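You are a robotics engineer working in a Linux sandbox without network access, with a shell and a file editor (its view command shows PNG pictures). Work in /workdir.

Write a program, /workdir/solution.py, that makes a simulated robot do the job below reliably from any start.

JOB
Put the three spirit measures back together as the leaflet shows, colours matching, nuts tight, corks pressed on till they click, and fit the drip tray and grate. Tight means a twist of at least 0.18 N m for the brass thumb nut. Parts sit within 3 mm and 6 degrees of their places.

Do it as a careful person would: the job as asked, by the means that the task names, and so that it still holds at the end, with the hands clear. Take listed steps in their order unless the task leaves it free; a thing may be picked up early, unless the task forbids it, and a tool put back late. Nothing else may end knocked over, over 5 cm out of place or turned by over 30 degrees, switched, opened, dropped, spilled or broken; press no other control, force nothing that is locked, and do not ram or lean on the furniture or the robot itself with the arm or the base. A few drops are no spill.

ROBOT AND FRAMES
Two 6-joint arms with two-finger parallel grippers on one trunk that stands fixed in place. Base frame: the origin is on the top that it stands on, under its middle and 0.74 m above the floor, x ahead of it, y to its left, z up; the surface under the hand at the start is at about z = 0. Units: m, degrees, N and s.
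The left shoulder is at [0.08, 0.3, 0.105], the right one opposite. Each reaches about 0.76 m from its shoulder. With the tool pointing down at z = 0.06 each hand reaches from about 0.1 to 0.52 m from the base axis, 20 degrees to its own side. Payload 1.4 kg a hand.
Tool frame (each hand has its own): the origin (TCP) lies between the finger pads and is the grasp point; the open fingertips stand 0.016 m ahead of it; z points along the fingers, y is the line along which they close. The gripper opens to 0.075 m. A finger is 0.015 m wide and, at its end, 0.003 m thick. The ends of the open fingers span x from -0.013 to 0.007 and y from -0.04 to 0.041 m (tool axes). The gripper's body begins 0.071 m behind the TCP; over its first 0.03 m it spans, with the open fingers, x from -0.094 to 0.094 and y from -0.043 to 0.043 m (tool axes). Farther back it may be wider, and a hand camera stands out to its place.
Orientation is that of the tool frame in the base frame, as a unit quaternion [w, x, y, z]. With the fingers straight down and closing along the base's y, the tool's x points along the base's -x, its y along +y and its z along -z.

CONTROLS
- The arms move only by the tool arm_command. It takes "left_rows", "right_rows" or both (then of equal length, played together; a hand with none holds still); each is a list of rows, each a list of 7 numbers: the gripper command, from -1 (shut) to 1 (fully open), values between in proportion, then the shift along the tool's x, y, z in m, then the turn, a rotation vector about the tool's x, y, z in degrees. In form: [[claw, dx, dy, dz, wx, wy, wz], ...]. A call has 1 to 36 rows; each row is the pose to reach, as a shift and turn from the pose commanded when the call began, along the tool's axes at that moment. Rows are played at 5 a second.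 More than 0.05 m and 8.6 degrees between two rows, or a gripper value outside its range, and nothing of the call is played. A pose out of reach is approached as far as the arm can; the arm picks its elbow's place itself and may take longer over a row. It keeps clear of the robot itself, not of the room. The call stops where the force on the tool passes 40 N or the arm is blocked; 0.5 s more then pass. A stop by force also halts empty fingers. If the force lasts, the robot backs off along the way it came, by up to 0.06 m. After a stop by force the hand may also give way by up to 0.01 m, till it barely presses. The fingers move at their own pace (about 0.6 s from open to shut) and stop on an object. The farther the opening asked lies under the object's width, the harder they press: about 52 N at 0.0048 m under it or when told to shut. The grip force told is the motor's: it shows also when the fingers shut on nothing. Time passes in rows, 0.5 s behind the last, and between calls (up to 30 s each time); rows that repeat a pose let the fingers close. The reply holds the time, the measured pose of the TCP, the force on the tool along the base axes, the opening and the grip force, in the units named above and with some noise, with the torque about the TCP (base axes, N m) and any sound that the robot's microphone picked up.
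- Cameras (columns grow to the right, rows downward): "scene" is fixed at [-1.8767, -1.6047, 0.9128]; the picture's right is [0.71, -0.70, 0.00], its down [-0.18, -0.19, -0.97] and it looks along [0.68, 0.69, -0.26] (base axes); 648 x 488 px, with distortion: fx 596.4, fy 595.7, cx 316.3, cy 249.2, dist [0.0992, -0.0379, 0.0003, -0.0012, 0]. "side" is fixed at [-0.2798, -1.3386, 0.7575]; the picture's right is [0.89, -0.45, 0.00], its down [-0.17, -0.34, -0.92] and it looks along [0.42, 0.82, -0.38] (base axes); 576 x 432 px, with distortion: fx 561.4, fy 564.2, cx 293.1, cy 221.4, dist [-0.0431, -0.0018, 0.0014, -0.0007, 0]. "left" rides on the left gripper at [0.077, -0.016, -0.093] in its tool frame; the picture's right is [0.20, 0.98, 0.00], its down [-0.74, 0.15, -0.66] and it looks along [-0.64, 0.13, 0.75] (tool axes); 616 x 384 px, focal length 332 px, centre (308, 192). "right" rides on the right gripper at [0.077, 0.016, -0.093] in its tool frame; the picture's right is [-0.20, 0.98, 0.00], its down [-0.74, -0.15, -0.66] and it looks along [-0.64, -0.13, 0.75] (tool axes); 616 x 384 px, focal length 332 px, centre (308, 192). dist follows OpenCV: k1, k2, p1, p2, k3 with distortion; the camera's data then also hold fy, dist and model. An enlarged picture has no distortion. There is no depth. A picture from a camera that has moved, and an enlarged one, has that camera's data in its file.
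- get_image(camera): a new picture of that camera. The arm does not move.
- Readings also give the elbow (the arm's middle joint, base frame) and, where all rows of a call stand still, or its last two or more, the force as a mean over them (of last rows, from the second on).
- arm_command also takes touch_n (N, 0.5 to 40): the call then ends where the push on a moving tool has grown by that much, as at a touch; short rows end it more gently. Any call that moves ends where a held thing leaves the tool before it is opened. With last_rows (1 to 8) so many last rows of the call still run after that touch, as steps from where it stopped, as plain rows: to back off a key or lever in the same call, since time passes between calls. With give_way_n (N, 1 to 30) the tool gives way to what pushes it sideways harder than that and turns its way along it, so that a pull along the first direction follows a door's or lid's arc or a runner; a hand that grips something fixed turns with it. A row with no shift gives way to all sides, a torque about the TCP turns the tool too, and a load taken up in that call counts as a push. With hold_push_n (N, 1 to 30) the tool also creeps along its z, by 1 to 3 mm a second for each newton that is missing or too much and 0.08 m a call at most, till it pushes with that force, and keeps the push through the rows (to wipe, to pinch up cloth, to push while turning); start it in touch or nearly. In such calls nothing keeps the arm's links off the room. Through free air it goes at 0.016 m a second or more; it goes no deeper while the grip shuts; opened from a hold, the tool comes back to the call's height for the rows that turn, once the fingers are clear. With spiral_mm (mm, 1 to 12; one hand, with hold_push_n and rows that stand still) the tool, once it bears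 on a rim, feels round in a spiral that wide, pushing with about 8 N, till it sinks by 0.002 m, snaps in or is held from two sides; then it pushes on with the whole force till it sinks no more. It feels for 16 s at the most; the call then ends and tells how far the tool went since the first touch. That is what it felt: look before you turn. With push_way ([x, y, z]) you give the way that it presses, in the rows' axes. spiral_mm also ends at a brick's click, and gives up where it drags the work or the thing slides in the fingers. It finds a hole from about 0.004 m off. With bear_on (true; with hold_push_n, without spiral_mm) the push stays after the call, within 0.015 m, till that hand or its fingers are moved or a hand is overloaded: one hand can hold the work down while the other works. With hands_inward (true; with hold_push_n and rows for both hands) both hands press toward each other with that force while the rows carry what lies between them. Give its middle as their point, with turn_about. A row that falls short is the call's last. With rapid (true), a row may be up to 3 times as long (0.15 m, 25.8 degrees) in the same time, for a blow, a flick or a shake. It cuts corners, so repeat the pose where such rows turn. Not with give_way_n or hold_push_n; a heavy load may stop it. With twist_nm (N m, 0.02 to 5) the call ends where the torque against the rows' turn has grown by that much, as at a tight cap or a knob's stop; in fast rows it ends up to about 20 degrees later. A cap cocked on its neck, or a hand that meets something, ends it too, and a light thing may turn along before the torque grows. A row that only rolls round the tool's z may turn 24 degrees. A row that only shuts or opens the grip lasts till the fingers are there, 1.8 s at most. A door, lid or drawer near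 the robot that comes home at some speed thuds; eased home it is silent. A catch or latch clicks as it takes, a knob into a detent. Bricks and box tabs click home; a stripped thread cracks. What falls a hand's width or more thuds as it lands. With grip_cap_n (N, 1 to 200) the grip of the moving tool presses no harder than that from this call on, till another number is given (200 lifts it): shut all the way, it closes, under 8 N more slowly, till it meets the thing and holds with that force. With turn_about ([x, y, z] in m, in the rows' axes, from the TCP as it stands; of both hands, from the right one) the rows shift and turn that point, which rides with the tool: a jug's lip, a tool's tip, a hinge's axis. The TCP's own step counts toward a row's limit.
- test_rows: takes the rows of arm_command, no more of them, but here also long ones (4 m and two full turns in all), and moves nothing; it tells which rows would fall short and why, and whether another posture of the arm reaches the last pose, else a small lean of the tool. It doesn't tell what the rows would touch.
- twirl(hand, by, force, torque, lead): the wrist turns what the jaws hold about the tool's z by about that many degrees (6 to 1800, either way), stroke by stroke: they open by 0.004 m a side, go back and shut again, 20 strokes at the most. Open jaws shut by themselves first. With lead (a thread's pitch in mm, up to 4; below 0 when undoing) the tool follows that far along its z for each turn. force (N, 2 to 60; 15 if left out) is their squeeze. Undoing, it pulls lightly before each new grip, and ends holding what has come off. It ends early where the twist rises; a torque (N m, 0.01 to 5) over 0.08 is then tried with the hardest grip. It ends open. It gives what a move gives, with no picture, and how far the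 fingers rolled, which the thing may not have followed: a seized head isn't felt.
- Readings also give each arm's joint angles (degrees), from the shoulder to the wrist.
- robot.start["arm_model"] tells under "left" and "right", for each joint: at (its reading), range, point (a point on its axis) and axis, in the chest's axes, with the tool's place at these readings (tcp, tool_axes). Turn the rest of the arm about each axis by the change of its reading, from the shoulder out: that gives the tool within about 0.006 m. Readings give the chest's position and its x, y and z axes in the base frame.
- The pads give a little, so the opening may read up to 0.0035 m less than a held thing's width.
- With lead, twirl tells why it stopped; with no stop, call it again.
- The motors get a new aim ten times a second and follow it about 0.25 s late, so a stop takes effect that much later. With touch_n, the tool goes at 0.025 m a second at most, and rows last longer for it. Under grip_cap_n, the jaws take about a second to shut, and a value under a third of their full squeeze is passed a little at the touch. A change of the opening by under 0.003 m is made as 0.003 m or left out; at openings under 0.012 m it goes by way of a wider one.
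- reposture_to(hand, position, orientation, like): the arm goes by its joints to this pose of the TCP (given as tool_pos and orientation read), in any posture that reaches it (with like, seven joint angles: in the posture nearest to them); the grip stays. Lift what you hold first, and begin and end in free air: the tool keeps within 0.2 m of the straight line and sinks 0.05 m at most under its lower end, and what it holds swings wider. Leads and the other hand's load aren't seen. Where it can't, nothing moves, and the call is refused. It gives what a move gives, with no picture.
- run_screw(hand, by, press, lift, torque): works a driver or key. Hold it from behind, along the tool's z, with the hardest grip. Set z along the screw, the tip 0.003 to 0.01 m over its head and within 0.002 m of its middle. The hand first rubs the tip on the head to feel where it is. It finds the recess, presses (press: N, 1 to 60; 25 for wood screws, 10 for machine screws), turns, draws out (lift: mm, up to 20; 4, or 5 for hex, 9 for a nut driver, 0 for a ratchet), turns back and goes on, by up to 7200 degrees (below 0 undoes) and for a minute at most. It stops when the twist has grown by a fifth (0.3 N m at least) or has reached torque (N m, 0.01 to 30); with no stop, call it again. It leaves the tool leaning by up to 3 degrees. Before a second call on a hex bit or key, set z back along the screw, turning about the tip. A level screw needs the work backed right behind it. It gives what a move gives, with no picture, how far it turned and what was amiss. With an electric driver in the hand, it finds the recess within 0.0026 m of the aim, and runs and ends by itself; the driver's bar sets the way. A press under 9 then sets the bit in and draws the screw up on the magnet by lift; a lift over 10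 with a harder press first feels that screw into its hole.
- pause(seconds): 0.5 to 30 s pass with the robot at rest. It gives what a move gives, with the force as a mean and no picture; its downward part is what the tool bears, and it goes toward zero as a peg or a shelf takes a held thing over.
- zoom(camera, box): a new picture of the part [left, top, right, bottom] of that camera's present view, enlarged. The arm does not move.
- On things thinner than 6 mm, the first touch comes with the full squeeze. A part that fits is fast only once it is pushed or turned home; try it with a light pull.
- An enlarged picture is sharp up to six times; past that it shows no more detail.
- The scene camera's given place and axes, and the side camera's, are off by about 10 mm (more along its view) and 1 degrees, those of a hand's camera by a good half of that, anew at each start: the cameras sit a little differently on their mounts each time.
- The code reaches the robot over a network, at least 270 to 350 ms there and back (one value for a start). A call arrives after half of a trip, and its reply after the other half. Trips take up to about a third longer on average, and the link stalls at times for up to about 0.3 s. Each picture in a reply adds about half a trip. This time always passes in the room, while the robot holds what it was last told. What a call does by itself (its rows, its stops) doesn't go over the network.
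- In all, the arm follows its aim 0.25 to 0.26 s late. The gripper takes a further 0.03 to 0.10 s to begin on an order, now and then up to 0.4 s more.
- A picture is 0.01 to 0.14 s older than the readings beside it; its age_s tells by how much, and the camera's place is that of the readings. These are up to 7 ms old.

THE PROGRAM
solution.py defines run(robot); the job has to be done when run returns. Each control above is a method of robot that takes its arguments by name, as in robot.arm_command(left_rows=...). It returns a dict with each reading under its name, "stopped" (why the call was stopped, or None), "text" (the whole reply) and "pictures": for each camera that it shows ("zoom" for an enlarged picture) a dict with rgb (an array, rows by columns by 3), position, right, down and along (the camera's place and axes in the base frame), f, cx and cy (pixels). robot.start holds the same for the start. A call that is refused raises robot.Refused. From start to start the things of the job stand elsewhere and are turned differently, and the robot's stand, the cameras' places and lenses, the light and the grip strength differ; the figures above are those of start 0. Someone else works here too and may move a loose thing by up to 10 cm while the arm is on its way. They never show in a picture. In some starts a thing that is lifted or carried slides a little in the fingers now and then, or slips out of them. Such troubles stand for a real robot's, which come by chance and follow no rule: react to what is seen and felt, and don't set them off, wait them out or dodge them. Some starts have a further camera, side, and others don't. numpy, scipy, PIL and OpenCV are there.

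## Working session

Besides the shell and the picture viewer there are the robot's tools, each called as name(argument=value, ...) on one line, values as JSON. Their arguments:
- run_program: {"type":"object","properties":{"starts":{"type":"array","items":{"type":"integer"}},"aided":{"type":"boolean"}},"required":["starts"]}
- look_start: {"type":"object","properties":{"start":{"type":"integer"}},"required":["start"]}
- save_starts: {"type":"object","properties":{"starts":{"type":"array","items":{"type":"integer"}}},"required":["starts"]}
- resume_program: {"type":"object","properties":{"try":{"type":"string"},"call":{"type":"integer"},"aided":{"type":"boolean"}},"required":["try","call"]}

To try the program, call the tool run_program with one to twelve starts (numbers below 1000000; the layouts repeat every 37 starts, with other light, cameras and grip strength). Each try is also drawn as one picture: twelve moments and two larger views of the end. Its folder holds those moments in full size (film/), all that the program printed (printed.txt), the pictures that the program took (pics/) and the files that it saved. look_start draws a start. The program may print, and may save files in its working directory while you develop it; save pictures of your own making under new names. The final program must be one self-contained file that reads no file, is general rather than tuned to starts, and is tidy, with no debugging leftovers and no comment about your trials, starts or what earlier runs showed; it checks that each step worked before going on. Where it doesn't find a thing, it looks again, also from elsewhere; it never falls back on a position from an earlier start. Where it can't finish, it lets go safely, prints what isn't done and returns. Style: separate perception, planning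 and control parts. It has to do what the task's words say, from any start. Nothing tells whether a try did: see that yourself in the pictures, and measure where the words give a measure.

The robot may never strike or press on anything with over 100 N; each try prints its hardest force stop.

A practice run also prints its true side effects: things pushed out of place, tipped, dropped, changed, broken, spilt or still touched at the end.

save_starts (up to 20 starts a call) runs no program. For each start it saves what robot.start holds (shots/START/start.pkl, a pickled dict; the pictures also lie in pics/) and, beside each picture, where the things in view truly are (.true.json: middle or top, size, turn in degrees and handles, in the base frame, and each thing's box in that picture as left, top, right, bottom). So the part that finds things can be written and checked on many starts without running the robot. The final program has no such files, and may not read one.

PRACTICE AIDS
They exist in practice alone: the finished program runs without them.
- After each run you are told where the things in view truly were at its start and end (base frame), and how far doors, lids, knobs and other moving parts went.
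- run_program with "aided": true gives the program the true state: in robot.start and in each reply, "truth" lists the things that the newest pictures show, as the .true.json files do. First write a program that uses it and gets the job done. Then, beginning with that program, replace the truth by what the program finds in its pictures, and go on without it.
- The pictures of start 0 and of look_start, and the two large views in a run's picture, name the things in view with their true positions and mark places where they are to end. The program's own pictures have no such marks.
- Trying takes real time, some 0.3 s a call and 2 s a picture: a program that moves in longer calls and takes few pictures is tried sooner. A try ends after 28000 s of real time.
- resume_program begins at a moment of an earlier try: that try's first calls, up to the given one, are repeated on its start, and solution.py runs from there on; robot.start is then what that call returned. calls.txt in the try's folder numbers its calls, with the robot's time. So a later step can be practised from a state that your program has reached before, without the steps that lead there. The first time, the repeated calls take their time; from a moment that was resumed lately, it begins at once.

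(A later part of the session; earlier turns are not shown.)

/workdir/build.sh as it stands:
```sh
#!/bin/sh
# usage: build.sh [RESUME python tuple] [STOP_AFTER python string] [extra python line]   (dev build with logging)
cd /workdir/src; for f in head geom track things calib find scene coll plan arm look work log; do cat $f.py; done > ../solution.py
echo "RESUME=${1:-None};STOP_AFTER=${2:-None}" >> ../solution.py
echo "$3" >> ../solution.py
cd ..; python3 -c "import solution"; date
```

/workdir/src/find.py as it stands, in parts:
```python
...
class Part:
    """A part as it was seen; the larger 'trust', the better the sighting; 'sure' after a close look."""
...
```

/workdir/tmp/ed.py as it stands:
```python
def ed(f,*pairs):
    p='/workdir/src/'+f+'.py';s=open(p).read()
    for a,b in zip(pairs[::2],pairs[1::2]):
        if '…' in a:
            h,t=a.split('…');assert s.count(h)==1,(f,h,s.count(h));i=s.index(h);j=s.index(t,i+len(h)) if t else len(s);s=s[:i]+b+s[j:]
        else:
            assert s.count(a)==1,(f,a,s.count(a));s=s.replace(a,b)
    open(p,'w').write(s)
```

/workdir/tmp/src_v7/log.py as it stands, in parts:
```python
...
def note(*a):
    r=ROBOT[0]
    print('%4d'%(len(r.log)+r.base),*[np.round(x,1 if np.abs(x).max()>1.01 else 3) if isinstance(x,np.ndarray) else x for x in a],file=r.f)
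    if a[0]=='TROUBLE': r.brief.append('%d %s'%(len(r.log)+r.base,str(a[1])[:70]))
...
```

```bash
cd /workdir/tmp; python3 - <<'E'
from ed import ed
ed('work',"note('take',        note('take',","note('take',")
E
cd ..; ./build.sh; cat src/plan.py; cat tmp/dry.py
```

```text
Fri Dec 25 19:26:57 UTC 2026


# ---------------------------------------------------------------- planning: grasps, strokes and views

PARKED = (-40, -35, 5, 84, 0, 0)
FINGER_ROOM, RELEASE_ROOM, STAND_OFF, LIFT = 0.016, 0.012, 0.055, 0.05
MOST_STRAIN, RELAY_COST = 12, 2.5
STROKE_STEP = np.radians(2.5)
STIFFNESS = np.array([80, 80, 80, 10, 10, 10.0])        # of the joints (N m per radian)
NESTLING = np.array([       # forward and to the near end: shift and tipping (shares), force (N); force down; where it acts
    [-1.0, -1.0, 1.0, 1.0, 0.0, 0.0, 0.0, 1.0],
    [-1.0, -1.0, 1.0, 1.0, 0.0, 0.0, 2.0, 1.0],
    [-1.0, 0.4, 1.0, 1.0, 0.0, 3.5, 2.0, 1.0],
    [-1.0, 0.4, 1.0, 0.0, 0.0, 3.5, 3.0, 0.0],
    [-1.0, 0.0, 1.0, 0.0, 0.0, 0.0, 3.0, 0.0],
    [0.3, 0.0, 1.0, 0.0, 7.0, 0.0, 3.0, 0.6],
    [0.3, 0.0, 0.8, 0.0, 7.0, 0.0, 3.0, -0.1],
    [0.3, 0.0, 0.0, 0.0, 7.0, 0.0, 5.0, 0.6],
    [0.3, 0.0, 0.0, 0.0, 7.0, 0.0, 5.0, -0.1],
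    [0.0, 0.0, 0.0, 0.0, 0.0, 0.0, 5.0, 0.0],
    [0.0, 0.0, 0.0, 0.0, 0.0, 0.0, 0.0, 0.0]])


def obstacles_in(scene, hand, without=None, bare=None, beside=None):
    """All that is in an arm's way, but for one loose part and for what is at one place.

    The other arm counts as parked, unless it is given."""
    obstacles, station, other = Obstacles(scene.room), scene.station, other_than(hand)
    posture, balls = (beside.posture, beside.balls) if beside else (mirrored(other, PARKED), hand_balls(other, FULL_OPENING))
    centres, radii = arm_balls(other, posture[None], balls[(balls[:, 3] > 0.02) | (np.arange(len(balls)) % 3 == 0)])
    obstacles.balls = np.vstack([obstacles.balls, np.c_[centres[0], radii + 0.032]])
    obstacles.add_post(*ARM_BASE[other][:2], 0.05, 0.15)
    if scene.room is None:
        return obstacles
    obstacles.add_box(station, np.subtract(PLATE_LOW, (0, 0, 0.01)), (*PLATE_HIGH[:2], PLATE_HIGH[2] if bare == 'front' else RIB_TOP))
    obstacles.add_box(station, (*BEAM_LOW[:2], 0), BEAM_HIGH)
    for colour, y in ROD_Y.items():
        obstacles.add_box(station, (-0.052, y - 0.004, 0.046), (0, y + 0.004, 0.066))
        obstacles.add_post(*(station @ (0, y, 0))[:2], 0.004 * (colour != bare), ROD_TOP[colour])
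        obstacles.add_post(*(station @ (0, y, 0))[:2], SEAT_RADIUS * (colour != bare), SEAT_TOP)
    fitted = [Part(kind, scene.goal(kind, place)) for kind, place in scene.fitted if place != bare]
    for part in fitted + [part for part in scene.loose if part is not without]:
        kind = part.kind
        if kind.round and part.upright:
            obstacles.add_post(*part.middle[:2], kind.half_size[0], part.middle[2] + kind.height / 2)
        else:
            obstacles.add_box(part.pose, (*-kind.half_size, 0), (*kind.half_size, kind.height))
    return obstacles


def backed(tool, distance):
    return tool @ Pose((0, 0, -distance))


def strain(hand, stages, obstacles, openings):
    """For arrays of tool poses, one array for each stage of a move: how cramped the move is (inf if impossible)."""
    postures = [inverse(hand, stage.p, stage.R) for stage in stages]
    room = np.min([np.fmin(joint_room(q), np.degrees(q[..., 2]) + 72) for q in postures], axis=0)
    level = np.abs(stages[0].R[..., 2, 1]) < 0.1
    gap = np.where((room > 0) & level, 1.0, 0.0)
    for opening, q in itertools.product(np.unique(openings), postures):
        live = (gap > 0) & (openings == opening)
        if live.any():
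            gap[live] = np.minimum(gap[live], obstacles.clearance(hand, q[live], hand_balls(hand, opening), 0.02))
    return np.where(gap > 0, (0.008 / gap.clip(1e-4)) ** 2 + (7 / room.clip(0.1)) ** 2, np.inf)


def tools_for(kind, pose, grasps):
    """The tool poses for all of a part's symmetries (rows) and the grasps (columns)."""
    return (pose @ kind.symmetries)[:, None] @ grasps


def hiding(hand, tools, point, obstacles):
    """From 0 to 1 for each of the tool poses: whether the point is hidden from the camera on its way there."""
    eyes = (backed(tools, STAND_OFF) @ nominal_mount(hand)).p
    return (1 - obstacles.in_view(point, eyes, 0.03) / 0.006).clip(0, 1)


def table_strain(hand, kind, pose, grasps, obstacles):
    """For taking a part from where it lies or setting it down there."""
    tools = tools_for(kind, pose, grasps)
    cost = strain(hand, [tools, backed(tools, STAND_OFF), tools.raised(LIFT)], obstacles, kind.width_in(grasps) + FINGER_ROOM)
    lowest = np.minimum(*((tools @ Pose(corner)).p[..., 2] for corner in FINGER_TIP)) - (pose @ kind.hull)[:, 2].min()
    cost[lowest < 0.0005] = np.inf
    possible = np.isfinite(cost)
    cost[possible] += 2.5 * hiding(hand, tools[possible], pose @ kind.middle, obstacles)
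    return cost


def rims_of(kind, place):
    """The heights over its place at which a part can catch on the way down, each with the height it goes on to."""
    foot = goal_of(kind, place).p[2]
    if not kind.round:
        wall = TRAY.height - TRAY_FLOOR
        return [(RIB_TOP - foot, 0.0)] if kind is TRAY else [(wall, wall - GRATE_LEGS), (wall - GRATE_LEGS, 0.0)]
    top, seat = ROD_TOP[place] - foot, SEAT_TOP - foot
    if kind in TUBES.values():
        return [(seat + FLOAT.height, seat + 0.007), (seat, 0.0)]
    if kind in HEADS.values():
        return [(top, SPIGOT + 0.007), (SPIGOT, 0.0)]
    return [{RING: (seat, 0.002), FLOAT: (top, 0.003), NUT: (top, NUT_REST), CORK: (top, 0.001)}[kind]]


def way_in(hand, kind, place, station):
    """The poses on a part's way to its place. A ring goes over its rod aslant, a long part in under the spouts."""
    goal = station @ goal_of(kind, place)
    if not kind.round:
        before, over = (-0.015, 0.014) if kind is TRAY else (-0.011, 0.021)
        return [goal @ Pose(offset) for offset in ((before, 0, 0.07), (before, 0, over), (0, 0, over), (0, 0, 0))]
    top = ROD_TOP[place] - goal.p[2]
    if kind is RING:
        aslant = turn_by(0.42 * unit(np.cross(goal.p - ARM_BASE[hand], UP)))
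        return [Pose(goal.p + (top + 0.02) * UP, aslant @ goal.R), goal.raised(top - 0.05), goal.raised(0.005)]
    return [goal.raised(top + 0.014), goal.raised(max(0.0, top - 0.06) if kind is FLOAT else 0.0)]


def fitting_strain(hand, kind, place, grasps, station, obstacles):
    """For bringing a part to its place and leaving it there."""
    stages = [tools_for(kind, pose, grasps) for pose in way_in(hand, kind, place, station)[::-1]]
    leverage = 0 if kind.round else 5 * ((np.abs((grasps @ Pose(PADS)).p[:, 1]) - 0.075).clip(0) / 0.034) ** 2
    return leverage + strain(hand, stages + [backed(stages[0], 0.04)], obstacles, kind.width + (0.01 if kind.round else 0.006))


def lean_of(grasps):
    return np.arctan2(-grasps.R[..., 2, 0], -grasps.R[..., 2, 2])


def dislike(kind):
    """For each grasp, how far its lean is from the one that serves that kind best."""
    best, weight = {RING: (-25, 2), CORK: (75, 1), TRAY: (0, 1), GRATE: (0, 1)}.get(kind, (25, 1))
    return 0.6 * weight ** 2 * (1 - np.exp(-(wrap(lean_of(kind.grasps) - np.radians(best)) / (0.4 * weight)) ** 2))


def staleness(tools, tried):
    """For an array of tool poses, a cost for being like those that have been tried."""
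    return sum(1.5 * np.exp(-(np.linalg.norm(tools.p - tool.p, axis=-1) / 0.04) ** 2 - (3 - (tools.R * tool.R).sum((-2, -1))) / 0.15)
               for tool in tried)


class Move:
    """One pick: the hand, the tool in the part's frame, and where the part is set down if not in its place."""

    def __init__(self, cost, hand, grasp, relay=None):
        self.cost, self.hand, self.grasp, self.relay = cost, hand, grasp, relay


def best_move(hand, kind, taking, leaving, relay=None, extra=0.0):
    total = sum(np.where(cost < MOST_STRAIN, cost, np.inf).min(0) for cost in (taking, leaving)) + dislike(kind)
    grasp = total.argmin()
    return Move(total[grasp] + extra, hand, kind.symmetries[taking[:, grasp].argmin()] @ kind.grasps[grasp], relay)


def free_poses(scene, kind, obstacles, rests, count=8):
    """Ways to lay a part between the arms, where there is bare table with room round it."""
    points = np.mgrid[0.12:0.52:0.02, -0.34:0.35:0.02, 0.02:0.03].reshape(3, -1).T
    ground = scene.room.ground
    room = obstacles.distance(points * (1, 1, 0.3)).clip(None, 0.08) - kind.half_size.min()
    merit = room - 0.12 * np.linalg.norm((points[:, :2] - (0.3, 0)) * (0.6, 1), axis=1)
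    merit[(room < 0.02) | ~ndimage.binary_closing(ground.bare, disc(3))[ground.cells(points)]] = -np.inf
    ways = ways_to_rest(kind) if kind.round else [(kind.rests[0], yaw) for yaw in np.arange(6) * np.pi / 6]
    poses = []
    for _ in range(count):
        if np.isfinite(merit.max()):
            spot = points[merit.argmax()]
            poses += [resting(rest, spot, yaw) for rest, yaw in ways if any(rest is wanted for wanted in rests)]
            merit[np.linalg.norm(points - spot, axis=1) < 0.06] = -np.inf
    return [pose for pose in poses if obstacles.distance(pose @ kind.hull + 0.005 * UP).min() > 0.012]


def plan_move(scene, part, place, tried):
    """The best next pick toward fitting a part, or None. Either end of a toppled part may do as its top."""
    ends = [Pose()] + [part.kind.turned_over] * (part.kind.reversible and not part.upright)
    moves = [(best_pick(scene, part, part.pose @ end, place, tried), end) for end in ends]
    move, end = min(moves, key=lambda pair: pair[0].cost)
    part.pose = part.pose @ end
    return move if np.isfinite(move.cost) else None


def best_pick(scene, part, pose, place, tried):
    """For a part in that pose: straight to its place, or to where it can be taken anew."""
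    kind, grasps, loose = part.kind, part.kind.grasps, part in scene.loose
    bare = place if not loose else 'front' if scene.on_station(part.middle) else None
    table = {hand: obstacles_in(scene, hand, part, bare) for hand in HANDS}
    lying = pose.raised(0.003 if scene.on_station(part.middle) else -(pose @ kind.hull)[:, 2].min())
    taking = {hand: table_strain(hand, kind, lying, grasps, table[hand]) + staleness(tools_for(kind, lying, grasps), tried[hand])
              for hand in HANDS}
    fitting = {hand: fitting_strain(hand, kind, place, grasps, scene.station, obstacles_in(scene, hand, part, place))
               for hand in HANDS}
    moves = [best_move(hand, kind, taking[hand], fitting[hand]) for hand in HANDS]
    able = [hand for hand in HANDS if taking[hand].min() < MOST_STRAIN]
    if loose and able and min(move.cost for move in moves) > RELAY_COST + 1:
        rests = kind.rests[:1] if kind is not CORK and pose.R[2, 2] > 0.7 else kind.rests
        for relay in free_poses(scene, kind, table[able[0]], rests):
            there = {hand: table_strain(hand, kind, relay, grasps, table[hand]) for hand in HANDS}
            onward = min(best_move(hand, kind, there[hand], fitting[hand]).cost for hand in HANDS)
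            onward = min(onward, 30 + 10 * np.linalg.norm(relay.p - scene.station.p))
            moves += [best_move(hand, kind, taking[hand], there[hand], relay, onward + RELAY_COST) for hand in able]
    return min(moves, key=lambda move: move.cost)


def plan_nestling(scene, kind, place, level, spare):
    """A function that gives, for a stage of NESTLING, the tool's pose and the force with the point where it acts.

    The part is tipped onto its front corner nearer to the fingers; the force acts on what is lowest."""
    goal = scene.goal(kind, place)
    end = np.sign((goal.inv() @ level.p)[1])
    axes, corner = goal.R * (-1, end, -1), np.array([-1, end, 0]) * (*kind.half_size, 0)

    def stage(values, height):
        shift, tipped, force, along = np.split(values, (2, 4, 7))
        turn = goal.R @ (-0.035 * end * tipped[1], -0.11 * tipped[0], 0)
        tool = level.nudged(np.r_[axes @ (*shift * spare, -height), turn], goal @ corner)
        return tool, axes @ force, level.inv() @ (goal @ (corner * (tipped[0], along[0], 0)))
    return stage


def plan_tipping(scene, part):
    """For a long part that stands on its edge: a hand, and the poses in which its shut fingertips push it back on its foot."""
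    options, up = [], unit(part.pose.R[:, 2] * (1, 1, 0))
    for hand, along in itertools.product(HANDS, (0, 0.025, -0.025)):
        turn, lean = np.radians(np.mgrid[-180:180:15, -30:46:15].reshape(2, -1))
        edge = (part.middle + along * part.length) * (1, 1, 0) + (2 * part.kind.half_size[0] - 0.013) * UP
        tools = Pose(np.tile(edge, (len(lean), 1)), tool_axes(turn, lean)) @ Pose(-FINGER_TIP.mean(0))
        stages = [tools.shifted(out * up + high * UP) for out, high in ((0.03, 0.06), (0.03, 0), (-0.028, 0), (-0.028, 0.04))]
        obstacles = obstacles_in(scene, hand, part)
        cost = strain(hand, stages, obstacles, 0.0) + strain(hand, stages[:1], obstacles, FULL_OPENING) + lean ** 2 + (tools.R[:, :, 0] @ up) ** 2
        options.append((cost.min(), hand, [stage[cost.argmin()] for stage in stages]))
    cost, hand, tools = min(options, key=lambda option: option[0])
    return (hand, tools) if np.isfinite(cost) else (None, None)


def plan_laying(hand, held, poses, obstacles):
    """The tool's pose that lays the held part in the handiest of these poses, or None."""
    kind, grasp = held.kind, Pose.stack([held.pose.inv()])
    options = []
    for pose in poses:
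        tools = tools_for(kind, pose, grasp)[:, 0]
        cost = strain(hand, [tools, backed(tools, 0.045), tools.raised(LIFT)], obstacles, kind.width_in(grasp) + RELEASE_ROOM)
        options.append((cost.min(), tools[cost.argmin()]))
    cost, tool = min(options, key=lambda option: option[0], default=(np.inf, None))
    return tool if np.isfinite(cost) else None


def plan_stroke(scene, place):
    """The hand that can turn a nut farthest at one go, and its tool's poses on the way, in the nut's frame."""
    goal, options = scene.goal(NUT, place), []
    for hand, lean in itertools.product(HANDS, np.radians([35, 40, 45, 50])):
        turns = heading_of(goal.R.T @ (goal.p - ARM_BASE[hand])) + STROKE_STEP * np.arange(44, -45, -1)
        grasps = Pose(np.zeros((len(turns), 3)), about(2, turns)) @ grasp_at((0, 0, 0), 0, lean, 0)
        stages = [(goal @ grasps).raised(height) for height in (0.003, 0.012)]
        runs, count = ndimage.label(strain(hand, stages, obstacles_in(scene, hand, bare=place), NUT.width + RELEASE_ROOM) < 2)
        options += [(np.sum(runs == run) - 5 * lean, hand, grasps[runs == run]) for run in range(1, count + 1)]
    return max(options, key=lambda option: option[0], default=(0, None, []))[1:]


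def clear_view_in(scene, place, hand, stroke):
    """The step of a stroke, near its middle, from which no other measure hides the nut."""
    goal = scene.goal(NUT, place)
    eyes = (goal @ stroke @ nominal_mount(hand)).p
    free = obstacles_in(scene, hand, bare=place).in_view(goal @ NUT.middle, eyes, 0.04).clip(None, 0.025)
    return int(np.argmax(free - 0.0001 * np.abs(np.arange(len(stroke)) - len(stroke) // 2)))


def yielding(hand, q, force, point=FINGER_TIP[0]):
    """How far each joint has to be commanded ahead for that point of the tool to push with that force."""
    return jacobian(hand, q).T @ np.r_[force, np.cross(forward(hand, q).R @ point, force)] / STIFFNESS


def plan_press(scene, place):
    """The hand that presses a cork home best, and its tool's pose with the fingertips at the cork's foot."""
    goal, options = scene.goal(CORK, place), []
    for hand in HANDS:
        turn, lean = np.radians(np.mgrid[-60:61:10, 10:61:2.5].reshape(2, -1))
        tools = Pose(np.tile(goal.p, (len(lean), 1)), tool_axes(heading_of(goal.p - ARM_BASE[hand]) + turn, lean))
        tools = tools @ Pose(-FINGER_TIP[0])
        stages = [tools.raised(CORK.height + height) for height in (-0.004, 0.025)]
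        cost = strain(hand, stages, obstacles_in(scene, hand, bare=place), 0.004)
        for i in np.flatnonzero(cost < MOST_STRAIN):
            q = inverse(hand, stages[0].p[i], tools.R[i])
            ahead = yielding(hand, q, -25 * UP)
            options.append((cost[i] + 6 * np.abs(ahead).max() + max(0, -joint_room(q + ahead)) / 2, hand, goal.inv() @ tools[i]))
    return min(options, key=lambda option: option[0], default=(0, None, None))[1:]


def plan_retreat(hand, tool, obstacles, balls, distance):
    """The tool's pose that far back or up, whichever leaves the arm more room on the way, or None."""
    options = []
    for upward in (0, 0.5, 1):
        way = unit(upward * UP - (1 - upward) * tool.R[:, 2]) * distance
        q = inverse(hand, tool.p + way * np.linspace(0.25, 1, 4)[:, None], tool.R)
        if (joint_room(q) > 0).all():
            options.append((obstacles.clearance(hand, q, balls, 0.02).clip(None, 0.006).mean() - 0.001 * upward, tool.shifted(way)))
    return max(options, key=lambda option: option[0], default=(0, None))[1]


def view_posture(hand, point, start, obstacles, distance=0.27, elevation=60, azimuth=None, across=np.zeros(3),
                 length=np.zeros(3), seed=0):
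    """A posture from which the camera has the point in free view, just clear of the fingertips, and its cost.

    It prefers to look from the given azimuth and across the given direction, with 'length' level in the picture."""
    random, count, mount = np.random.default_rng(seed), 5000, nominal_mount(hand)
    around = random.uniform(-np.pi, np.pi, count) if azimuth is None else azimuth + random.normal(size=count) * 0.25
    up = np.radians(elevation + 12 * random.normal(size=count)).clip(0.3, 1.5)
    scale = np.exp(0.15 * random.normal(size=count))
    eyes = point + (distance * scale)[:, None] * np.c_[np.cos(around) * np.cos(up), np.sin(around) * np.cos(up), np.sin(up)]
    R = (about(2, around) @ about(1, -np.pi / 2 - up) @ about(2, random.uniform(-np.pi, np.pi, count))
         @ turn_between(unit([0, -0.18, 1]), UP) @ mount.R.T)
    q = inverse(hand, eyes - R @ mount.p, R)
    cost = ((up - np.radians(elevation)) / 0.3) ** 2 + (np.log(scale) / 0.2) ** 2 + 2 * travel(start, q)
    cost += 8 * (unit(eyes - point) @ across) ** 2 + 40 * (R @ mount.R[:, 1] @ length) ** 2
    if azimuth is not None:
        cost += (wrap(around - azimuth) / 0.3) ** 2
    possible, order = np.flatnonzero((joint_room(q) > 5) & (q[:, 2] > -1.1)), []
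    for batch in np.array_split(possible[np.argsort(cost[possible])], 1 + len(possible) // 100):
        if len(order) < 60:
            order += list(batch[obstacles.clearance(hand, q[batch], hand_balls(hand, FULL_OPENING)) > 0.035])
    if not order:
        return None, np.inf
    cost = cost[order] + 6 * (1 - obstacles.in_view(point, eyes[order], 0.06) / 0.025).clip(0, 1.5)
    return q[order[cost.argmin()]], cost.min()
"control flow on a kinematic stand-in with perception stubbed out"
import sc,time,traceback
from sc import *
G=Fitter.fit.__globals__
class Fake:
    class Refused(Exception): pass
    def __init__(s):
        s.start=pickle.load(open('/workdir/shots/0/start.pkl','rb'))
        s.o={k:v for k,v in s.start.items() if k!='pictures'};s.o['text']='';s.o['stopped']=None;s.t=0;s.pics=0;s.T={};s.calls=0
        for h in HANDS: s.put(h,forward(h,mirrored(h,PARKED)))
        s.start=dict(s.o,pictures=s.start['pictures'])
    def put(s,h,T):
        s.T[h]=T;s.o[h+'_tool_pos']=T.p;s.o[h+'_orientation']=Rotation.from_matrix(T.R).as_quat(scalar_first=True)
        q=np.degrees(inverse(h,T.p,T.R));k=side_of(h);s.o[h+'_joint angles']=[k*q[0],q[1],0,q[2]+90,q[3],90-k*q[4],k*q[5]]
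    def arm_command(s,**k):
        s.calls+=1
        for h in HANDS:
            if h+'_rows' in k:
                r=np.array(k[h+'_rows']);assert np.isfinite(r).all() and len(r)<=36
                P=[Pose()]+[Pose(x[1:4],turn_by(np.radians(x[4:]))) for x in r]
                for a,b in zip(P,P[1:]):
                    x=b.offset_from(a,a.p);assert np.linalg.norm(x[:3])<.05 and np.degrees(np.linalg.norm(x[3:]))<8.6,x
                s.put(h,s.T[h]@P[-1]);n=len(r);s.o[h+'_finger_gap']=(r[-1,0]+1)*.0375 or s.width
                s.o[h+'_wrist_torque']=[0,0,.5*(s.gap<.0003)]
        s.t+=n*.2+.8;return dict(s.o,pictures={},heard='snap')
    def get_image(s,camera): s.pics+=1;return dict(text='',pictures={camera:s.start['pictures'][camera]})
    def zoom(s,camera,box): s.pics+=1;return dict(text='',pictures={'zoom':s.start['pictures'][camera]})
G['dead_band']=lambda h,q:np.zeros(6)
G['fit_part']=lambda p,k,pose,*a,**kw:Part(k,pose,.8)
G['identify']=lambda p,part,kinds:Part(part.kind,part.pose,.8)
G['fit_shape']=lambda ps,sh,g,*a,**k:Fit(g,g.p,np.eye(6),.8,500)
G['seek_long']=lambda ps,k,pose,*a:Part(k,pose,.8)
G['likeness']=lambda *a:.8
Scene.locate_station=lambda *a:True;Scene.take_in=lambda *a:None;Room.take_in=lambda *a:None
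_g=Fitter.grip
def grip(w,part,move): F.width=float(part.kind.width_in(move.grasp));_g(w,part,move)
Fitter.grip=grip
_n=Fitter.nut_gap
def ng(w,place,guess): F.gap=_n(w,place,guess);F.width=.025;return F.gap
Fitter.nut_gap=ng
_p=Fitter.put_on
def po(w,place):
    _p(w,place)
_l=Fitter.let_go
def lg(w,**k):
    _l(w,**k)
    for a in w.arms.values(): a.heard=''
Fitter.let_go=lg
G['note']=lambda *a:print('  ',len(W.done),*a) if a[0]=='TROUBLE' or os.environ.get('V') else None
for run,S,_ in scenes():
    if sys.argv[1:] and run[-2:] not in sys.argv[1:]: continue
    F=Fake();F.gap=1;F.width=0;W=Fitter(F);W.scene=S;t0=time.time()
    for a in W.arms.values(): a.calibration=S.calibration
    for kind,place in STEPS:
        if not any(p.kind is kind for p in S.loose): S.fitted.append((kind,place));W.done.append(0);continue
        try: W.persist(lambda:W.advance(kind,place),place)
        except Trouble as e: print('gave up',kind.name,place,e);W.arm.held=None;W.troubled=False
        W.done.append(0);F.gap=1
    W.finish();print(run,'t',round(F.t),'calls',F.calls,'pics',F.pics,'cpu',round(time.time()-t0))
```

```bash
cd /workdir; cat src/look.py src/scene.py
```

```text
# ---------------------------------------------------------------- control: moving and looking

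SURVEY = [(yaw, -25, -3, 84, 40, 105) for yaw in (-20, 10, 40, 80, -55, -95, -135)]
REAR_SURVEY = [(yaw, -25, -3, 84, -40, -105) for yaw in (-100, -142)] + [(115, -32, 0, 84, 40, 105), (125, -40, 12, 84, -20, -80)]
HELD = np.array([0.003, 0.0007, 0.003, 0.015, 0.08, 0.03])      # how far a part may sit from where it was (tool axes)
SEATED = np.array([0.002, 0.002, 0.01, 0.04, 0.04, 0.05])      # and from the place where it was left


def span_for(kind):
    """How much an enlarged picture of such a part shows."""
    return 1.3 * max(kind.height, 2 * kind.half_size[0]) + 0.02 if kind.round else 0.5


class Scout:
    """Moves and looks with one arm at a time, while the other waits out of the way or watches."""

    def __init__(self, robot):
        self.scene = Scene()
        self.arms = {hand: Arm(robot, hand, self.scene.calibration) for hand in HANDS}
        self.arm = self.arms['left']

    @property
    def other(self):
        return self.arms[other_than(self.arm.hand)]

    def obstacles(self, arm=None, **exceptions):
        hand = (arm or self.arm).hand
        return obstacles_in(self.scene, hand, beside=self.arms[other_than(hand)], **exceptions)

    def park(self, arm):
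        if not arm.parked:
            arm.go(mirrored(arm.hand, PARKED), self.obstacles(arm))

    def use(self, hand):
        """Puts that arm to work, with the other out of the way."""
        self.park(self.arms[other_than(hand)])
        self.arm = self.arms[hand]
        return self.arm

    def retreat(self, distance=0.045, **exceptions):
        arm = self.arm
        tool = plan_retreat(arm.hand, arm.pose, self.obstacles(**exceptions), arm.balls, distance)
        if tool is not None:
            arm.slide(tool, 0.1)

    @staticmethod
    def rise(arm):
        """From the start, straight up and back, before anything is known about the table."""
        x, y, z = arm.commanded.p
        arm.play([Pose((x - 0.0008 * lean, y, max(z, 0.13 + 0.0046 * lean)), tool_axes(0, np.radians(lean)))
                  for lean in (1, 6, 11, 16, 22, 28, 34, 40)])
        arm.fix_command()
        arm.follow([mirrored(arm.hand, PARKED)])

    def find_mount(self):
        arm = self.arm
        for posture in SURVEY[:3]:
            arm.follow([mirrored(arm.hand, posture)])
            picture = arm.picture(arm.pose @ (0, 0, 0.005), 0.065)
            picture.camera, picture.blocked[:] = nominal_mount(arm.hand), 0
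            mount = fit_mount(arm.hand, [picture])
            if mount is not None:
                self.scene.calibration.mounts[arm.hand] = mount
                return
        raise Trouble(f'the {arm.hand} camera does not make out its fingers')

    def sweep(self, postures):
        """Wide pictures from those of the postures that can be reached."""
        arm, pictures = self.arm, []
        for posture in postures:
            obstacles, posture = self.obstacles(), mirrored(arm.hand, posture)
            if obstacles.clearance(arm.hand, posture, hand_balls(arm.hand, 0))[0] > 0.02:
                arm.go(posture, obstacles, 0)
                pictures.append(arm.picture())
        return pictures

    def survey(self):
        """Finds the station, where the hands truly are, the loose parts and the room."""
        scene, views = self.scene, {}
        for arm in self.arms.values():
            self.rise(arm)
        for hand in HANDS:
            self.use(hand)
            self.find_mount()
            views[hand] = self.sweep(SURVEY)
        found = {hand: find_station(views[hand]) for hand in HANDS}
        nearer, farther = sorted(HANDS, key=lambda hand: -found[hand][0])
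        if found[nearer][0] < 0.45:
            raise Trouble('the station is nowhere to be seen')
        scene.calibration.place_station(found[nearer][1])
        for hand in (nearer, farther):
            for view in clearest(views[hand], scene.station @ corners_of(BEAM_LOW, BEAM_HIGH), 2):
                scene.calibration.moved(hand, 0.1)
                scene.correct([view])
                scene.locate_station([view])
        views = views[nearer] + views[farther]
        scene.correct(views)
        scene.take_in(views)
        scene.room = Room(scene.station)
        scene.room.take_in(views, scene.loose)
        for hand in HANDS[::-1]:
            self.use(hand)
            self.calibrate()

    def view_from(self, point, distance, elevation, turn, length=np.zeros(3)):
        """Brings the camera to see a point from that far and high, if it can.

        It looks from the arm's side, or from the station's front for a thing of some length, turned by so much."""
        arm, obstacles = self.arm, self.obstacles()
        side = -self.scene.station.R[:, 0] if length.any() else ARM_BASE[arm.hand] - point
        posture, cost = view_posture(arm.hand, point, arm.posture, obstacles, distance, elevation, heading_of(side) + turn, length=length)
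        note('view', arm.hand, turn, round(cost, 1))
        if posture is not None:
            arm.go(posture, obstacles, FULL_OPENING)
        return posture is not None

    def watch(self, point, elevation):
        """Brings the other hand's camera to see a point across the working hand's line of sight, if it can."""
        watcher, obstacles = self.other, self.obstacles(self.other)
        if watcher.parked:
            posture, cost = view_posture(watcher.hand, point, watcher.posture, obstacles, 0.28, elevation, across=unit(self.arm.eye - point))
            note('watch', round(cost, 1))
            if posture is not None:
                watcher.go(posture, obstacles, FULL_OPENING)
                self.scene.locate_station([self.side_picture(point)], point)

    def side_picture(self, point, span=None):
        """The watching hand's picture, with the working arm marked where it hides the point or what is before it."""
        arm, picture = self.arm, self.other.picture(span and point, span)
        centres, radii = arm_balls(arm.hand, arm.posture[None], hand_balls(arm.hand, arm.gap))
        picture.block_balls(centres[0], radii, np.linalg.norm(point - picture.camera.p) + (span / 4 if span else np.inf))
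        return picture

    def calibrate(self):
        """Looks at the station from several sides, to learn how this arm strays from its readings."""
        for turn, elevation in ((0.7, 45), (-0.6, 45), (0, 32)):
            if self.view_from(self.scene.station @ (0, 0, 0.1), 0.3, elevation, turn):
                self.scene.locate_station([self.arm.picture()])

    def look_at(self, point, seed=0, length=np.zeros(3)):
        """Brings a camera over the point and updates the parts there. Tells whether one could get there."""
        options = [(*view_posture(hand, point, arm.posture, obstacles_in(self.scene, hand), length=length, seed=seed), hand)
                   for hand, arm in self.arms.items()]
        posture, _, hand = min(options, key=lambda option: option[1] + 4 * np.linalg.norm(point - ARM_BASE[option[2]]))
        if posture is not None:
            self.use(hand).go(posture, self.obstacles(), FULL_OPENING)
            self.scene.take_in([self.arm.picture()])
        return posture is not None

    def inspect(self, part, seed):
        """A close look at a spotted part. Returns what is there, or None."""
        scene, part.sure = self.scene, False
        reached = self.look_at(part.middle, seed, part.length)
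        there = [other for other in scene.loose if overlap(part, other) and other.kind in relatives(part.kind) and not other.sure]
        scene.loose = [other for other in scene.loose if other not in there]
        kinds = scene.missing(relatives(part.kind)) or [part.kind]
        if reached and there:
            span = span_for(part.kind) + 0.01 if part.kind in OPAQUE else 0.16 if part.kind.round else 0.2
            seen = identify(scene.without_plate(scene.without_station(self.arm.picture(there[0].middle, span))), there[0], kinds)
            note('inspect', part.kind.name, '->', seen.kind.name, seen.middle, seen.pose.R[:, 2], round(seen.trust, 2))
            if seen.trust > (0.42 if seen.kind in TUBES.values() else 0.5):
                scene.confirm(seen)
                return seen
        note('not there', part.kind.name, part.middle, reached, len(there))
        scene.dismissed += there
        return None

    def search(self):
        """Looks farther and farther afield, yielding after each look."""
        scene = self.scene
        for part in scene.dismissed[-2:]:
            scene.dismissed = []
            yield self.look_at(part.middle, seed=99)
        for y in (0.06, -0.06):
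            scene.dismissed = []
            yield self.look_at(scene.station @ (0.085, y, 0))
        for postures, hand in itertools.product((REAR_SURVEY, SURVEY), HANDS):
            self.use(hand)
            views, scene.dismissed = self.sweep(postures), []
            scene.take_in(views)
            scene.room.take_in(views, scene.loose)
            yield True

    def find(self, kind, but=()):
        """A loose part of this kind, freshly seen from near, but none of those given."""
        search = self.search()
        for look in range(40):
            spotted = [part for part in self.scene.candidates(kind) if part not in but]
            if spotted:
                part = self.inspect(spotted[0], look)
                if part and part.kind is kind:
                    return part
            elif next(search, None) is None:
                break
        raise NotFound(f'no {kind.name} is to be found')

    def see_held(self, picture=None):
        """Measures how the part sits in the fingers; if it has slid, it is sought farther off."""
        arm = self.arm
        kind, tool, guess = arm.held.kind, arm.pose, arm.carried.pose
        picture = picture or arm.picture(guess @ kind.middle, span_for(kind))
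        axes, pads = np.kron(np.eye(2), tool.R), tool @ PADS
        anchor = guess if kind.round else tool @ arm.taken.pose
        fit = fit_shape([picture], kind.shape, anchor, axes @ np.diag(HELD ** 2) @ axes.T, pads, 0.006, [guess])
        if likeness(picture, kind, fit) < 0.62:
            starts = [guess.nudged(np.r_[0, 0, 0, tool.R[:, 1] * turn], pads) for turn in np.radians(np.arange(-45, 46, 5))]
            other = fit_shape([picture], kind.shape, anchor, axes @ np.diag((3 * HELD) ** 2) @ axes.T, pads, 0.014, starts)
            fit = other if likeness(picture, kind, other) > likeness(picture, kind, fit) + 0.04 else fit
        x = (tool.inv() @ fit.pose).offset_from((arm.held if kind.round else arm.taken).pose, PADS); note('  held', kind.name, x[:3] * 1000, np.degrees(x[3:]), round(likeness(picture, kind, fit), 2), fit.count, 'gap', arm.gap)
        if likeness(picture, kind, fit) < 0.35:
            raise Trouble(f'the {kind.name} does not show in the fingers')
        arm.held = Part(kind, tool.inv() @ fit.pose)

    def sight(self, place, height):
        """Measures the held part, and the station where the part's foot will be at that height over its place."""
        arm, kind = self.arm, self.arm.held.kind
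        point = self.scene.goal(kind, place).raised(height).p
        close = arm.picture((point + arm.carried.middle) / 2, span_for(kind) + 0.02)
        self.see_held(close)
        pictures = [close] if close.f < 1.3 * arm.lens['f'] else [arm.picture(), close]
        self.scene.locate_station([picture.without(arm.carried.pose @ kind.hull, grow=0.0005) for picture in pictures], point)
        if not self.other.parked:
            self.see_from_aside(close, point)

    def see_from_aside(self, close, point):
        """Measures the held part with both cameras: the watching one tells how far it is from the other."""
        arm, part = self.arm, self.arm.carried
        side = self.side_picture(part.middle, span_for(part.kind) + 0.04)
        located = self.scene.locate_station([side.without(part.pose @ part.kind.hull, grow=0.002)], point)
        self.scene.correct([side, close])
        part, sight, spread = arm.carried, unit(part.middle - arm.eye), np.diag([0.0015] * 3 + [0.03] * 3) ** 2
        spread[:3, :3] += 0.006 ** 2 * np.outer(sight, sight)
        seen = fit_part(side, part.kind, part.pose, 0.012, spread, (0,) if part.kind.round else (0, -1.5, 1.5), [close])
        x = seen.pose.offset_from(part.pose, part.middle); note('  aside', x[:3] * 1000, np.degrees(x[3:]), round(seen.trust, 2), located)
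        if located and seen.trust > 0.4:
            arm.held = Part(part.kind, arm.pose.inv() @ seen.pose)

    def picture_of_place(self, kind, place, height=0.0, span=None, aside=False):
        """A close picture of a part's place. Its camera is corrected by what shows of the station round the part."""
        scene, goal = self.scene, self.scene.goal(kind, place)
        picture = (self.side_picture if aside else self.arm.picture)(goal.raised(height) @ kind.middle, span or span_for(kind) + 0.04)
        scene.locate_station([picture.without(np.vstack([goal @ kind.hull, goal.raised(height) @ kind.hull]), grow=0.002)], goal.p)
        scene.correct([picture])
        return picture

    def looks_at_round(self, kind, place):
        """Yields the part that was left at its place, as it shows from where the hands are and then from elsewhere."""
        scene, height, highest = self.scene, NUT_REST * (kind is NUT), rims_of(kind, place)[0][0] + 0.012
        pictures = [self.picture_of_place(kind, place, height, aside=aside) for aside in (True, False)[int(self.other.parked):]]
        yield fit_part(pictures[0], kind, scene.goal(kind, place).raised(height), 0.012, SEATED, others=pictures[1:])
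        for hand, turn in itertools.product((self.arm.hand, self.other.hand), (0.6, -0.6)):
            self.use(hand)
            if self.view_from(scene.goal(kind, place).raised(highest / 2) @ kind.middle, 0.2, 35, turn):
                picture = self.picture_of_place(kind, place, highest / 2, span_for(kind) + 0.04 + highest)
                yield seek_over(picture, kind, scene.goal(kind, place), highest)

    def looks_at_long(self, kind, place):
        """Yields the long part that was left at its place, each time from two views of all of it and of its ends."""
        scene, earlier = self.scene, []
        for hand, (turn, elevation) in itertools.product((self.arm.hand, self.other.hand), ((0.6, 42), (-0.4, 72))):
            arm, goal = self.use(hand), scene.goal(kind, place)
            if self.view_from(goal @ kind.middle, 0.22, elevation, turn, goal.R[:, 1]):
                pictures = [arm.picture()] + [arm.picture(goal @ (0, y, 0.01), 0.1) for y in (0.08, -0.08)]
                scene.locate_station([picture.without(goal @ TRAY.hull, grow=0.001) for picture in pictures], goal.p)
                scene.correct(pictures)
                if earlier:
                    yield seek_long(pictures + earlier, kind, scene.goal(kind, place), LONG_LEFT, 0.03)
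                earlier = pictures

    def examine(self, kind, place):
        """The part that was left at its place, as it sits there, or None. It takes two clear looks to find fault."""
        scene, seen = self.scene, []
        for look, part in enumerate((self.looks_at_round if kind.round else self.looks_at_long)(kind, place)):
            note('check', kind.name, place, np.array(scene.misfit(part, place)) * (1000, 1000, 57.3), scene.offset(part, place).p * 1000, round(part.trust, 2))
            if part.trust > 0.5 and scene.sits_right(part, place):
                return part
            seen.append(part)
            if look > 0 and sum(part.trust > 0.55 for part in seen) > 1:
                break
        return max((part for part in seen if part.trust > 0.4), key=lambda part: part.trust, default=None)

    def nut_gap(self, place, guess):
        """How far the nut is over its head."""
        picture, spread = self.picture_of_place(NUT, place, guess, 0.06), [0.002, 0.002, 0.004, 0.02, 0.02, 0.02]
        goals = [self.scene.goal(kind, place) for kind in (NUT, HEADS[place])]
        nut = fit_part(picture, NUT, goals[0].raised(guess), 0.007, spread)
        head = fit_part(picture.without(nut.pose @ NUT.hull), HEADS[place], goals[1], 0.006, spread)
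        note('  gap', np.array([(nut.pose.p - goals[0].p)[2], (head.pose.p - goals[1].p)[2]]) * 1000, round(nut.trust, 2), round(head.trust, 2))
        if nut.trust < 0.35:
            raise Trouble(f'the nut does not show on the {place} rod')
        return (nut.pose.p - goals[0].p)[2] - (head.pose.p - goals[1].p)[2] * (head.trust > 0.35)


# ---------------------------------------------------------------- perception: what is where

KIT_RADIUS = 0.64           # farther from the station, things belong to other jobs


def overlap(one, other):
    """Whether two sightings claim the same place."""
    if one.kind.round and other.kind.round:
        return np.linalg.norm((one.middle - other.middle)[:2]) < 0.03
    a, b = ((part.pose @ part.kind.cells)[:, :2] for part in (one, other))
    return np.linalg.norm(a[:, None] - b, axis=2).min() < 0.008


def is_gone(picture, part):
    """Whether the picture shows bare table where an opaque part was."""
    shown = picture.shows(picture.project(part.pose @ part.kind.hull)).mean()
    if part.kind in TUBES.values() or shown < (1 if part.kind.round else 0.5):
        return False
    return bare_mask(picture)[outline_mask(picture, part.kind, part.pose, 0.004)].mean() > 0.95


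class Scene:
    """The station with what is fitted to it, the loose parts and the room."""

    def __init__(self):
        self.calibration = Calibration()
        self.fitted = []                # kind, place
        self.loose = []
        self.dismissed = []             # sightings that a close look did not bear out
        self.fallen = set()             # kinds that may lie toppled
        self.room = None

    @property
    def station(self):
        return self.calibration.station

    def goal(self, kind, place):
        return self.station @ goal_of(kind, place)

    def station_shape(self):
        shape = base_shape()
        for kind, place in self.fitted:
            shape.include(kind.shape, goal_of(kind, place).p, weight=0.35 * kind.round)
        return shape

    def locate_station(self, pictures, pivot=None):
        """Fits the station to pictures from one posture, learns from that and corrects their cameras."""
        calibration, hand, reading = self.calibration, pictures[0].hand, pictures[0].reading
        pivot = self.station @ (0, 0, 0.1) if pivot is None else pivot
        spread, shape = calibration.spread(hand, reading, pivot), self.station_shape()
        doubt = np.sqrt(np.diag(spread))
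        turns = (0, -3, 3, -6, 6) if doubt[5] > 0.025 else (0,)
        fit = fit_shape(pictures, shape, self.station, spread, pivot, min(0.08, 3 * doubt[:3].max() + 0.002),
                        turned_about(self.station, pivot, turns), np.clip(doubt[:3].max(), 0.0015, 0.006))
        found = fit.support > (0.5 if doubt[:3].max() > 0.005 else 0.45) and fit.count > 40
        note('  station', hand, 'doubt', doubt[:3] * 1000, 'shift', fit.pose.offset_from(self.station, pivot) * np.repeat((1000, 57.3), 3), round(fit.support, 2), fit.count)
        if found:
            calibration.learn(hand, reading, fit)
            self.correct(pictures)
        return found

    def correct(self, pictures):
        for picture in pictures:
            picture.camera = self.calibration.camera(picture.hand, picture.reading)

    def on_station(self, point):
        local = (self.station.inv() @ point)[:2]
        return (local > PLATE_LOW[:2]).all() and (local < PLATE_HIGH[:2]).all()

    def without_station(self, picture):
        """A copy of the picture in which the station and the trunk count as hidden, and the station's plate as table."""
        rods =        rods = [corners_of((-0.005, y - 0.005, 0.07), (0.005, y + 0.005, ROD_TOP[colour])) for colour, y in ROD_Y.items()]
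        bodies = [corners_of(BEAM_LOW, BEAM_HIGH), *rods] + [goal_of(kind, place) @ kind.hull for kind, place in self.fitted]
        picture = picture.without(corners_of((-0.035, -0.035, 0), (0.035, 0.035, 0.1)), *(self.station @ body for body in bodies))
        covered = picture.without(self.station @ corners_of(PLATE_LOW, PLATE_HIGH))
        plate = (covered.blocked > picture.blocked) & (np.linalg.norm(picture.tint - GREY, axis=2) < 0.2)
        picture.tint = picture.tint * ~plate[..., None]
        return picture

    def without_plate(self, picture):
        """Hides the plate as well, whose edges may pass for a part's, unless a part may have fallen on it."""
        if any(kind.round for kind in self.fallen):
            return picture
        return picture.without(self.station @ corners_of(PLATE_LOW, PLATE_HIGH))

    def missing(self, kinds):
        """Those of the kinds of which not all parts are fitted or have been seen from near."""
        known = [kind for kind, _ in self.fitted] + [part.kind for part in self.loose if part.sure]
        return [kind for kind in kinds if known.count(kind) < NEEDED[kind]]

    def sightings_in(self, pictures):
        tubes, found = self.missing(TUBES.values()), []
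        for picture in pictures:
            clear = tube_parts(self.without_plate(picture), tubes, self.fallen & set(tubes)) if tubes else []
            for part in opaque_parts(picture) + clear:
                part.trust *= min(1.0, 0.4 / np.linalg.norm(part.middle - picture.camera.p))
                found.append(part)
        for hand in {picture.hand for picture in pictures if self.missing((TRAY, GRATE))}:
            own = [self.without_plate(picture) for picture in pictures if picture.hand == hand]
            found += long_parts(own, self.fallen & {TRAY, GRATE})
        return [part.at_rest() for part in found
                if (part.kind in self.fallen or not self.on_station(part.middle))
                and np.linalg.norm(part.middle - self.station.p) < KIT_RADIUS
                and not any(overlap(part, other) and other.kind in relatives(part.kind) for other in self.dismissed)]

    def take_in(self, pictures):
        """Brings the list of loose parts up to date with wide pictures."""
        pictures = [self.without_station(picture) for picture in pictures]
        self.loose = [part for part in self.loose if not any(is_gone(picture, part) for picture in pictures)]
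        fresh = []
        for part in sorted(self.sightings_in(pictures), key=lambda part: -part.trust):
            same = [other for other in self.loose if other.sure and overlap(part, other)]
            if not same and not any(overlap(part, other) for other in fresh):
                fresh.append(part)
        self.loose = fresh + [part for part in self.loose if not any(overlap(part, other) for other in fresh)]

    def confirm(self, part):
        """Takes in a part that was seen from near. Once all of a sort are known, other sightings of it were false."""
        part.sure = True
        self.loose = [other for other in self.loose if not overlap(part, other)] + [part]
        self.loose = [other for other in self.loose if other.sure or self.missing(relatives(other.kind))]

    def candidates(self, kind):
        """The loose parts that are or may be of this kind, the likeliest first."""
        parts = [part for part in self.loose if part.kind is kind or part.kind in relatives(kind) and not part.sure]
        return sorted(parts, key=lambda part: (part.kind is not kind, 0.5 * np.linalg.norm(part.middle - self.station.p) - part.trust))

    def offset(self, part, place):
        """A part's pose in the frame of its place; of its symmetries, the least turned."""
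        poses = self.goal(part.kind, place).inv() @ part.pose @ part.kind.symmetries
        return poses[np.trace(poses.R, axis1=1, axis2=2).argmax()]

    def misfit(self, part, place):
        """How far a part is from its place: sideways and, at its highest, in height (m); and its tilt (radians)."""
        offset, middle = self.offset(part, place), part.kind.middle
        points = middle[None] if part.kind.round else part.kind.hull[::2]
        return (np.linalg.norm((offset @ middle - middle)[:2]), (offset @ points - points)[:, 2].max(),
                np.arccos(offset.R[2, 2].clip(-1, 1)))

    def sits_right(self, part, place):
        """Whether a part is in its place; a nut or a cork may still have to be driven home."""
        aside, over, tilt = self.misfit(part, place)
        spare = 0.009 if part.kind in (NUT, CORK) else 0.0
        most_aside, most_over = {TRAY: (0.004, 0.0024), GRATE: (0.0028, 0.0022)}.get(part.kind, (0.0032, 0.003 + spare))
        return aside < most_aside and -0.004 < over < most_over and tilt < np.radians(9 if spare else 6)
```

```bash
cd /workdir/tmp; python3 - <<'E'
from ed import ed
ed('scene',"rods =        rods =","rods =")
s=open('dry.py').read()
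s=s.replace("G['likeness']=","G['seek_round']=lambda p,k,pose:Part(k,pose,.8)\nG['likeness']=")
open('dry.py','w').write(s)
E
cd ..; ./build.sh; cd tmp; cat sc.py a.py rp.py; (time python3 dry.py t0 38 40) 2>&1 | tail -30
```

```text
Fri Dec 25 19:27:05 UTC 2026
import sys;sys.path.insert(0,'/workdir');sys.path.insert(0,'/workdir/tmp')
from devlib import *
globals().update(libs())
KN={k.name:k for k in NEEDED}
def scenes():
    for run,d in pickle.load(open('/workdir/tmp/scenes.pkl','rb')).items():
        S=Scene();S.calibration.state[:3]=d['station'];S.loose=[Part(KN[n],Pose(p,R),t) for n,p,R,t in d['loose'] if t>.23]
        R=S.room=Room.__new__(Room);R.field=d['field'];R.height=d['height'];R.ground=Ground.__new__(Ground);R.ground.__dict__.update(d['ground']);R.ground.frame=Pose(*d['frame'])
        W=Fitter.__new__(Fitter);W.scene=S
        yield run[-7:],S,W
from sc import *
import time
only=sys.argv[1:]
for run,S,W in scenes():
    out=[];t0=time.time()
    for kind,c in [(k,c) for k in (RING,FLOAT,TUBES,HEADS,NUT,CORK) for c in COLOURS]+[(TRAY,'front'),(GRATE,'front')]:
        kind=kind[c] if isinstance(kind,dict) else kind
        ps=sorted([p for p in S.loose if p.kind is kind],key=lambda p:np.linalg.norm(p.middle-S.station.p))
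        if ps:
            if not only or kind.name.split()[-1] in only:
                m=plan_move(S,ps[0],c,{h:[] for h in HANDS})
                out.append(kind.name.split()[-1]+(':NONE%s'%ps[0].middle[:2].round(2) if m is None else ':%s%.1f/%d%s'%(m.hand[0],m.cost,round(np.degrees(lean_of(m.grasp))),'R' if m.relay else '')))
            S.loose.remove(ps[0])
        S.fitted.append((kind,c))
    print(run,S.calibration.state[:3].round(2),'%.0fs'%(time.time()-t0),' '.join(out))
"replay helpers: pic(run,n) -> Picture with camera; scene_at(run,n)"
from sc import *
import functools
@functools.lru_cache(None)
def LOG(run): return load2('/workdir/runs/'+run)
def pic(run,n):
    e=LOG(run)[n-1];v=e['view'];p=Picture(picdata(e),Pose(*v['cam']));p.hand=v['hand'];p.reading=v['reading'];p.tint=tint_of(p.rgb)-v['tint'];p.blocked=cv2.imdecode(v['blocked'],0);p.gap=v['gap']
    p.tool=p.camera@Pose(*v['mount']).inv();p.held=v['held'] and Part(KN[v['held'][0]],Pose(*v['held'][1:]))
    S=p.scene=Scene();S.calibration.state=v['state'].copy();S.calibration.covariance=v['cov'].copy();S.calibration.mounts[p.hand]=Pose(*v['mount'])
    return p
class U(pickle.Unpickler):
    def persistent_load(s,k):
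        if k[0]=='kind': return KN[k[1]]
        if k[0]=='room': u=U(open(s.folder+'/room.pkl','rb'));return u.load()
        return globals()[k[1].lstrip('_')] if k[0]=='class' else None
def state(run,n):
    u=U(open(f'/workdir/runs/{run}/state_{n}.pkl','rb'));u.folder='/workdir/runs/'+run;return u.load()
_start0 t 1372 calls 654 pics 210 cpu 28
start38 t 1309 calls 634 pics 204 cpu 26
start40 t 1388 calls 659 pics 210 cpu 34

real	1m28.372s
user	2m30.768s
sys	0m2.544s
```

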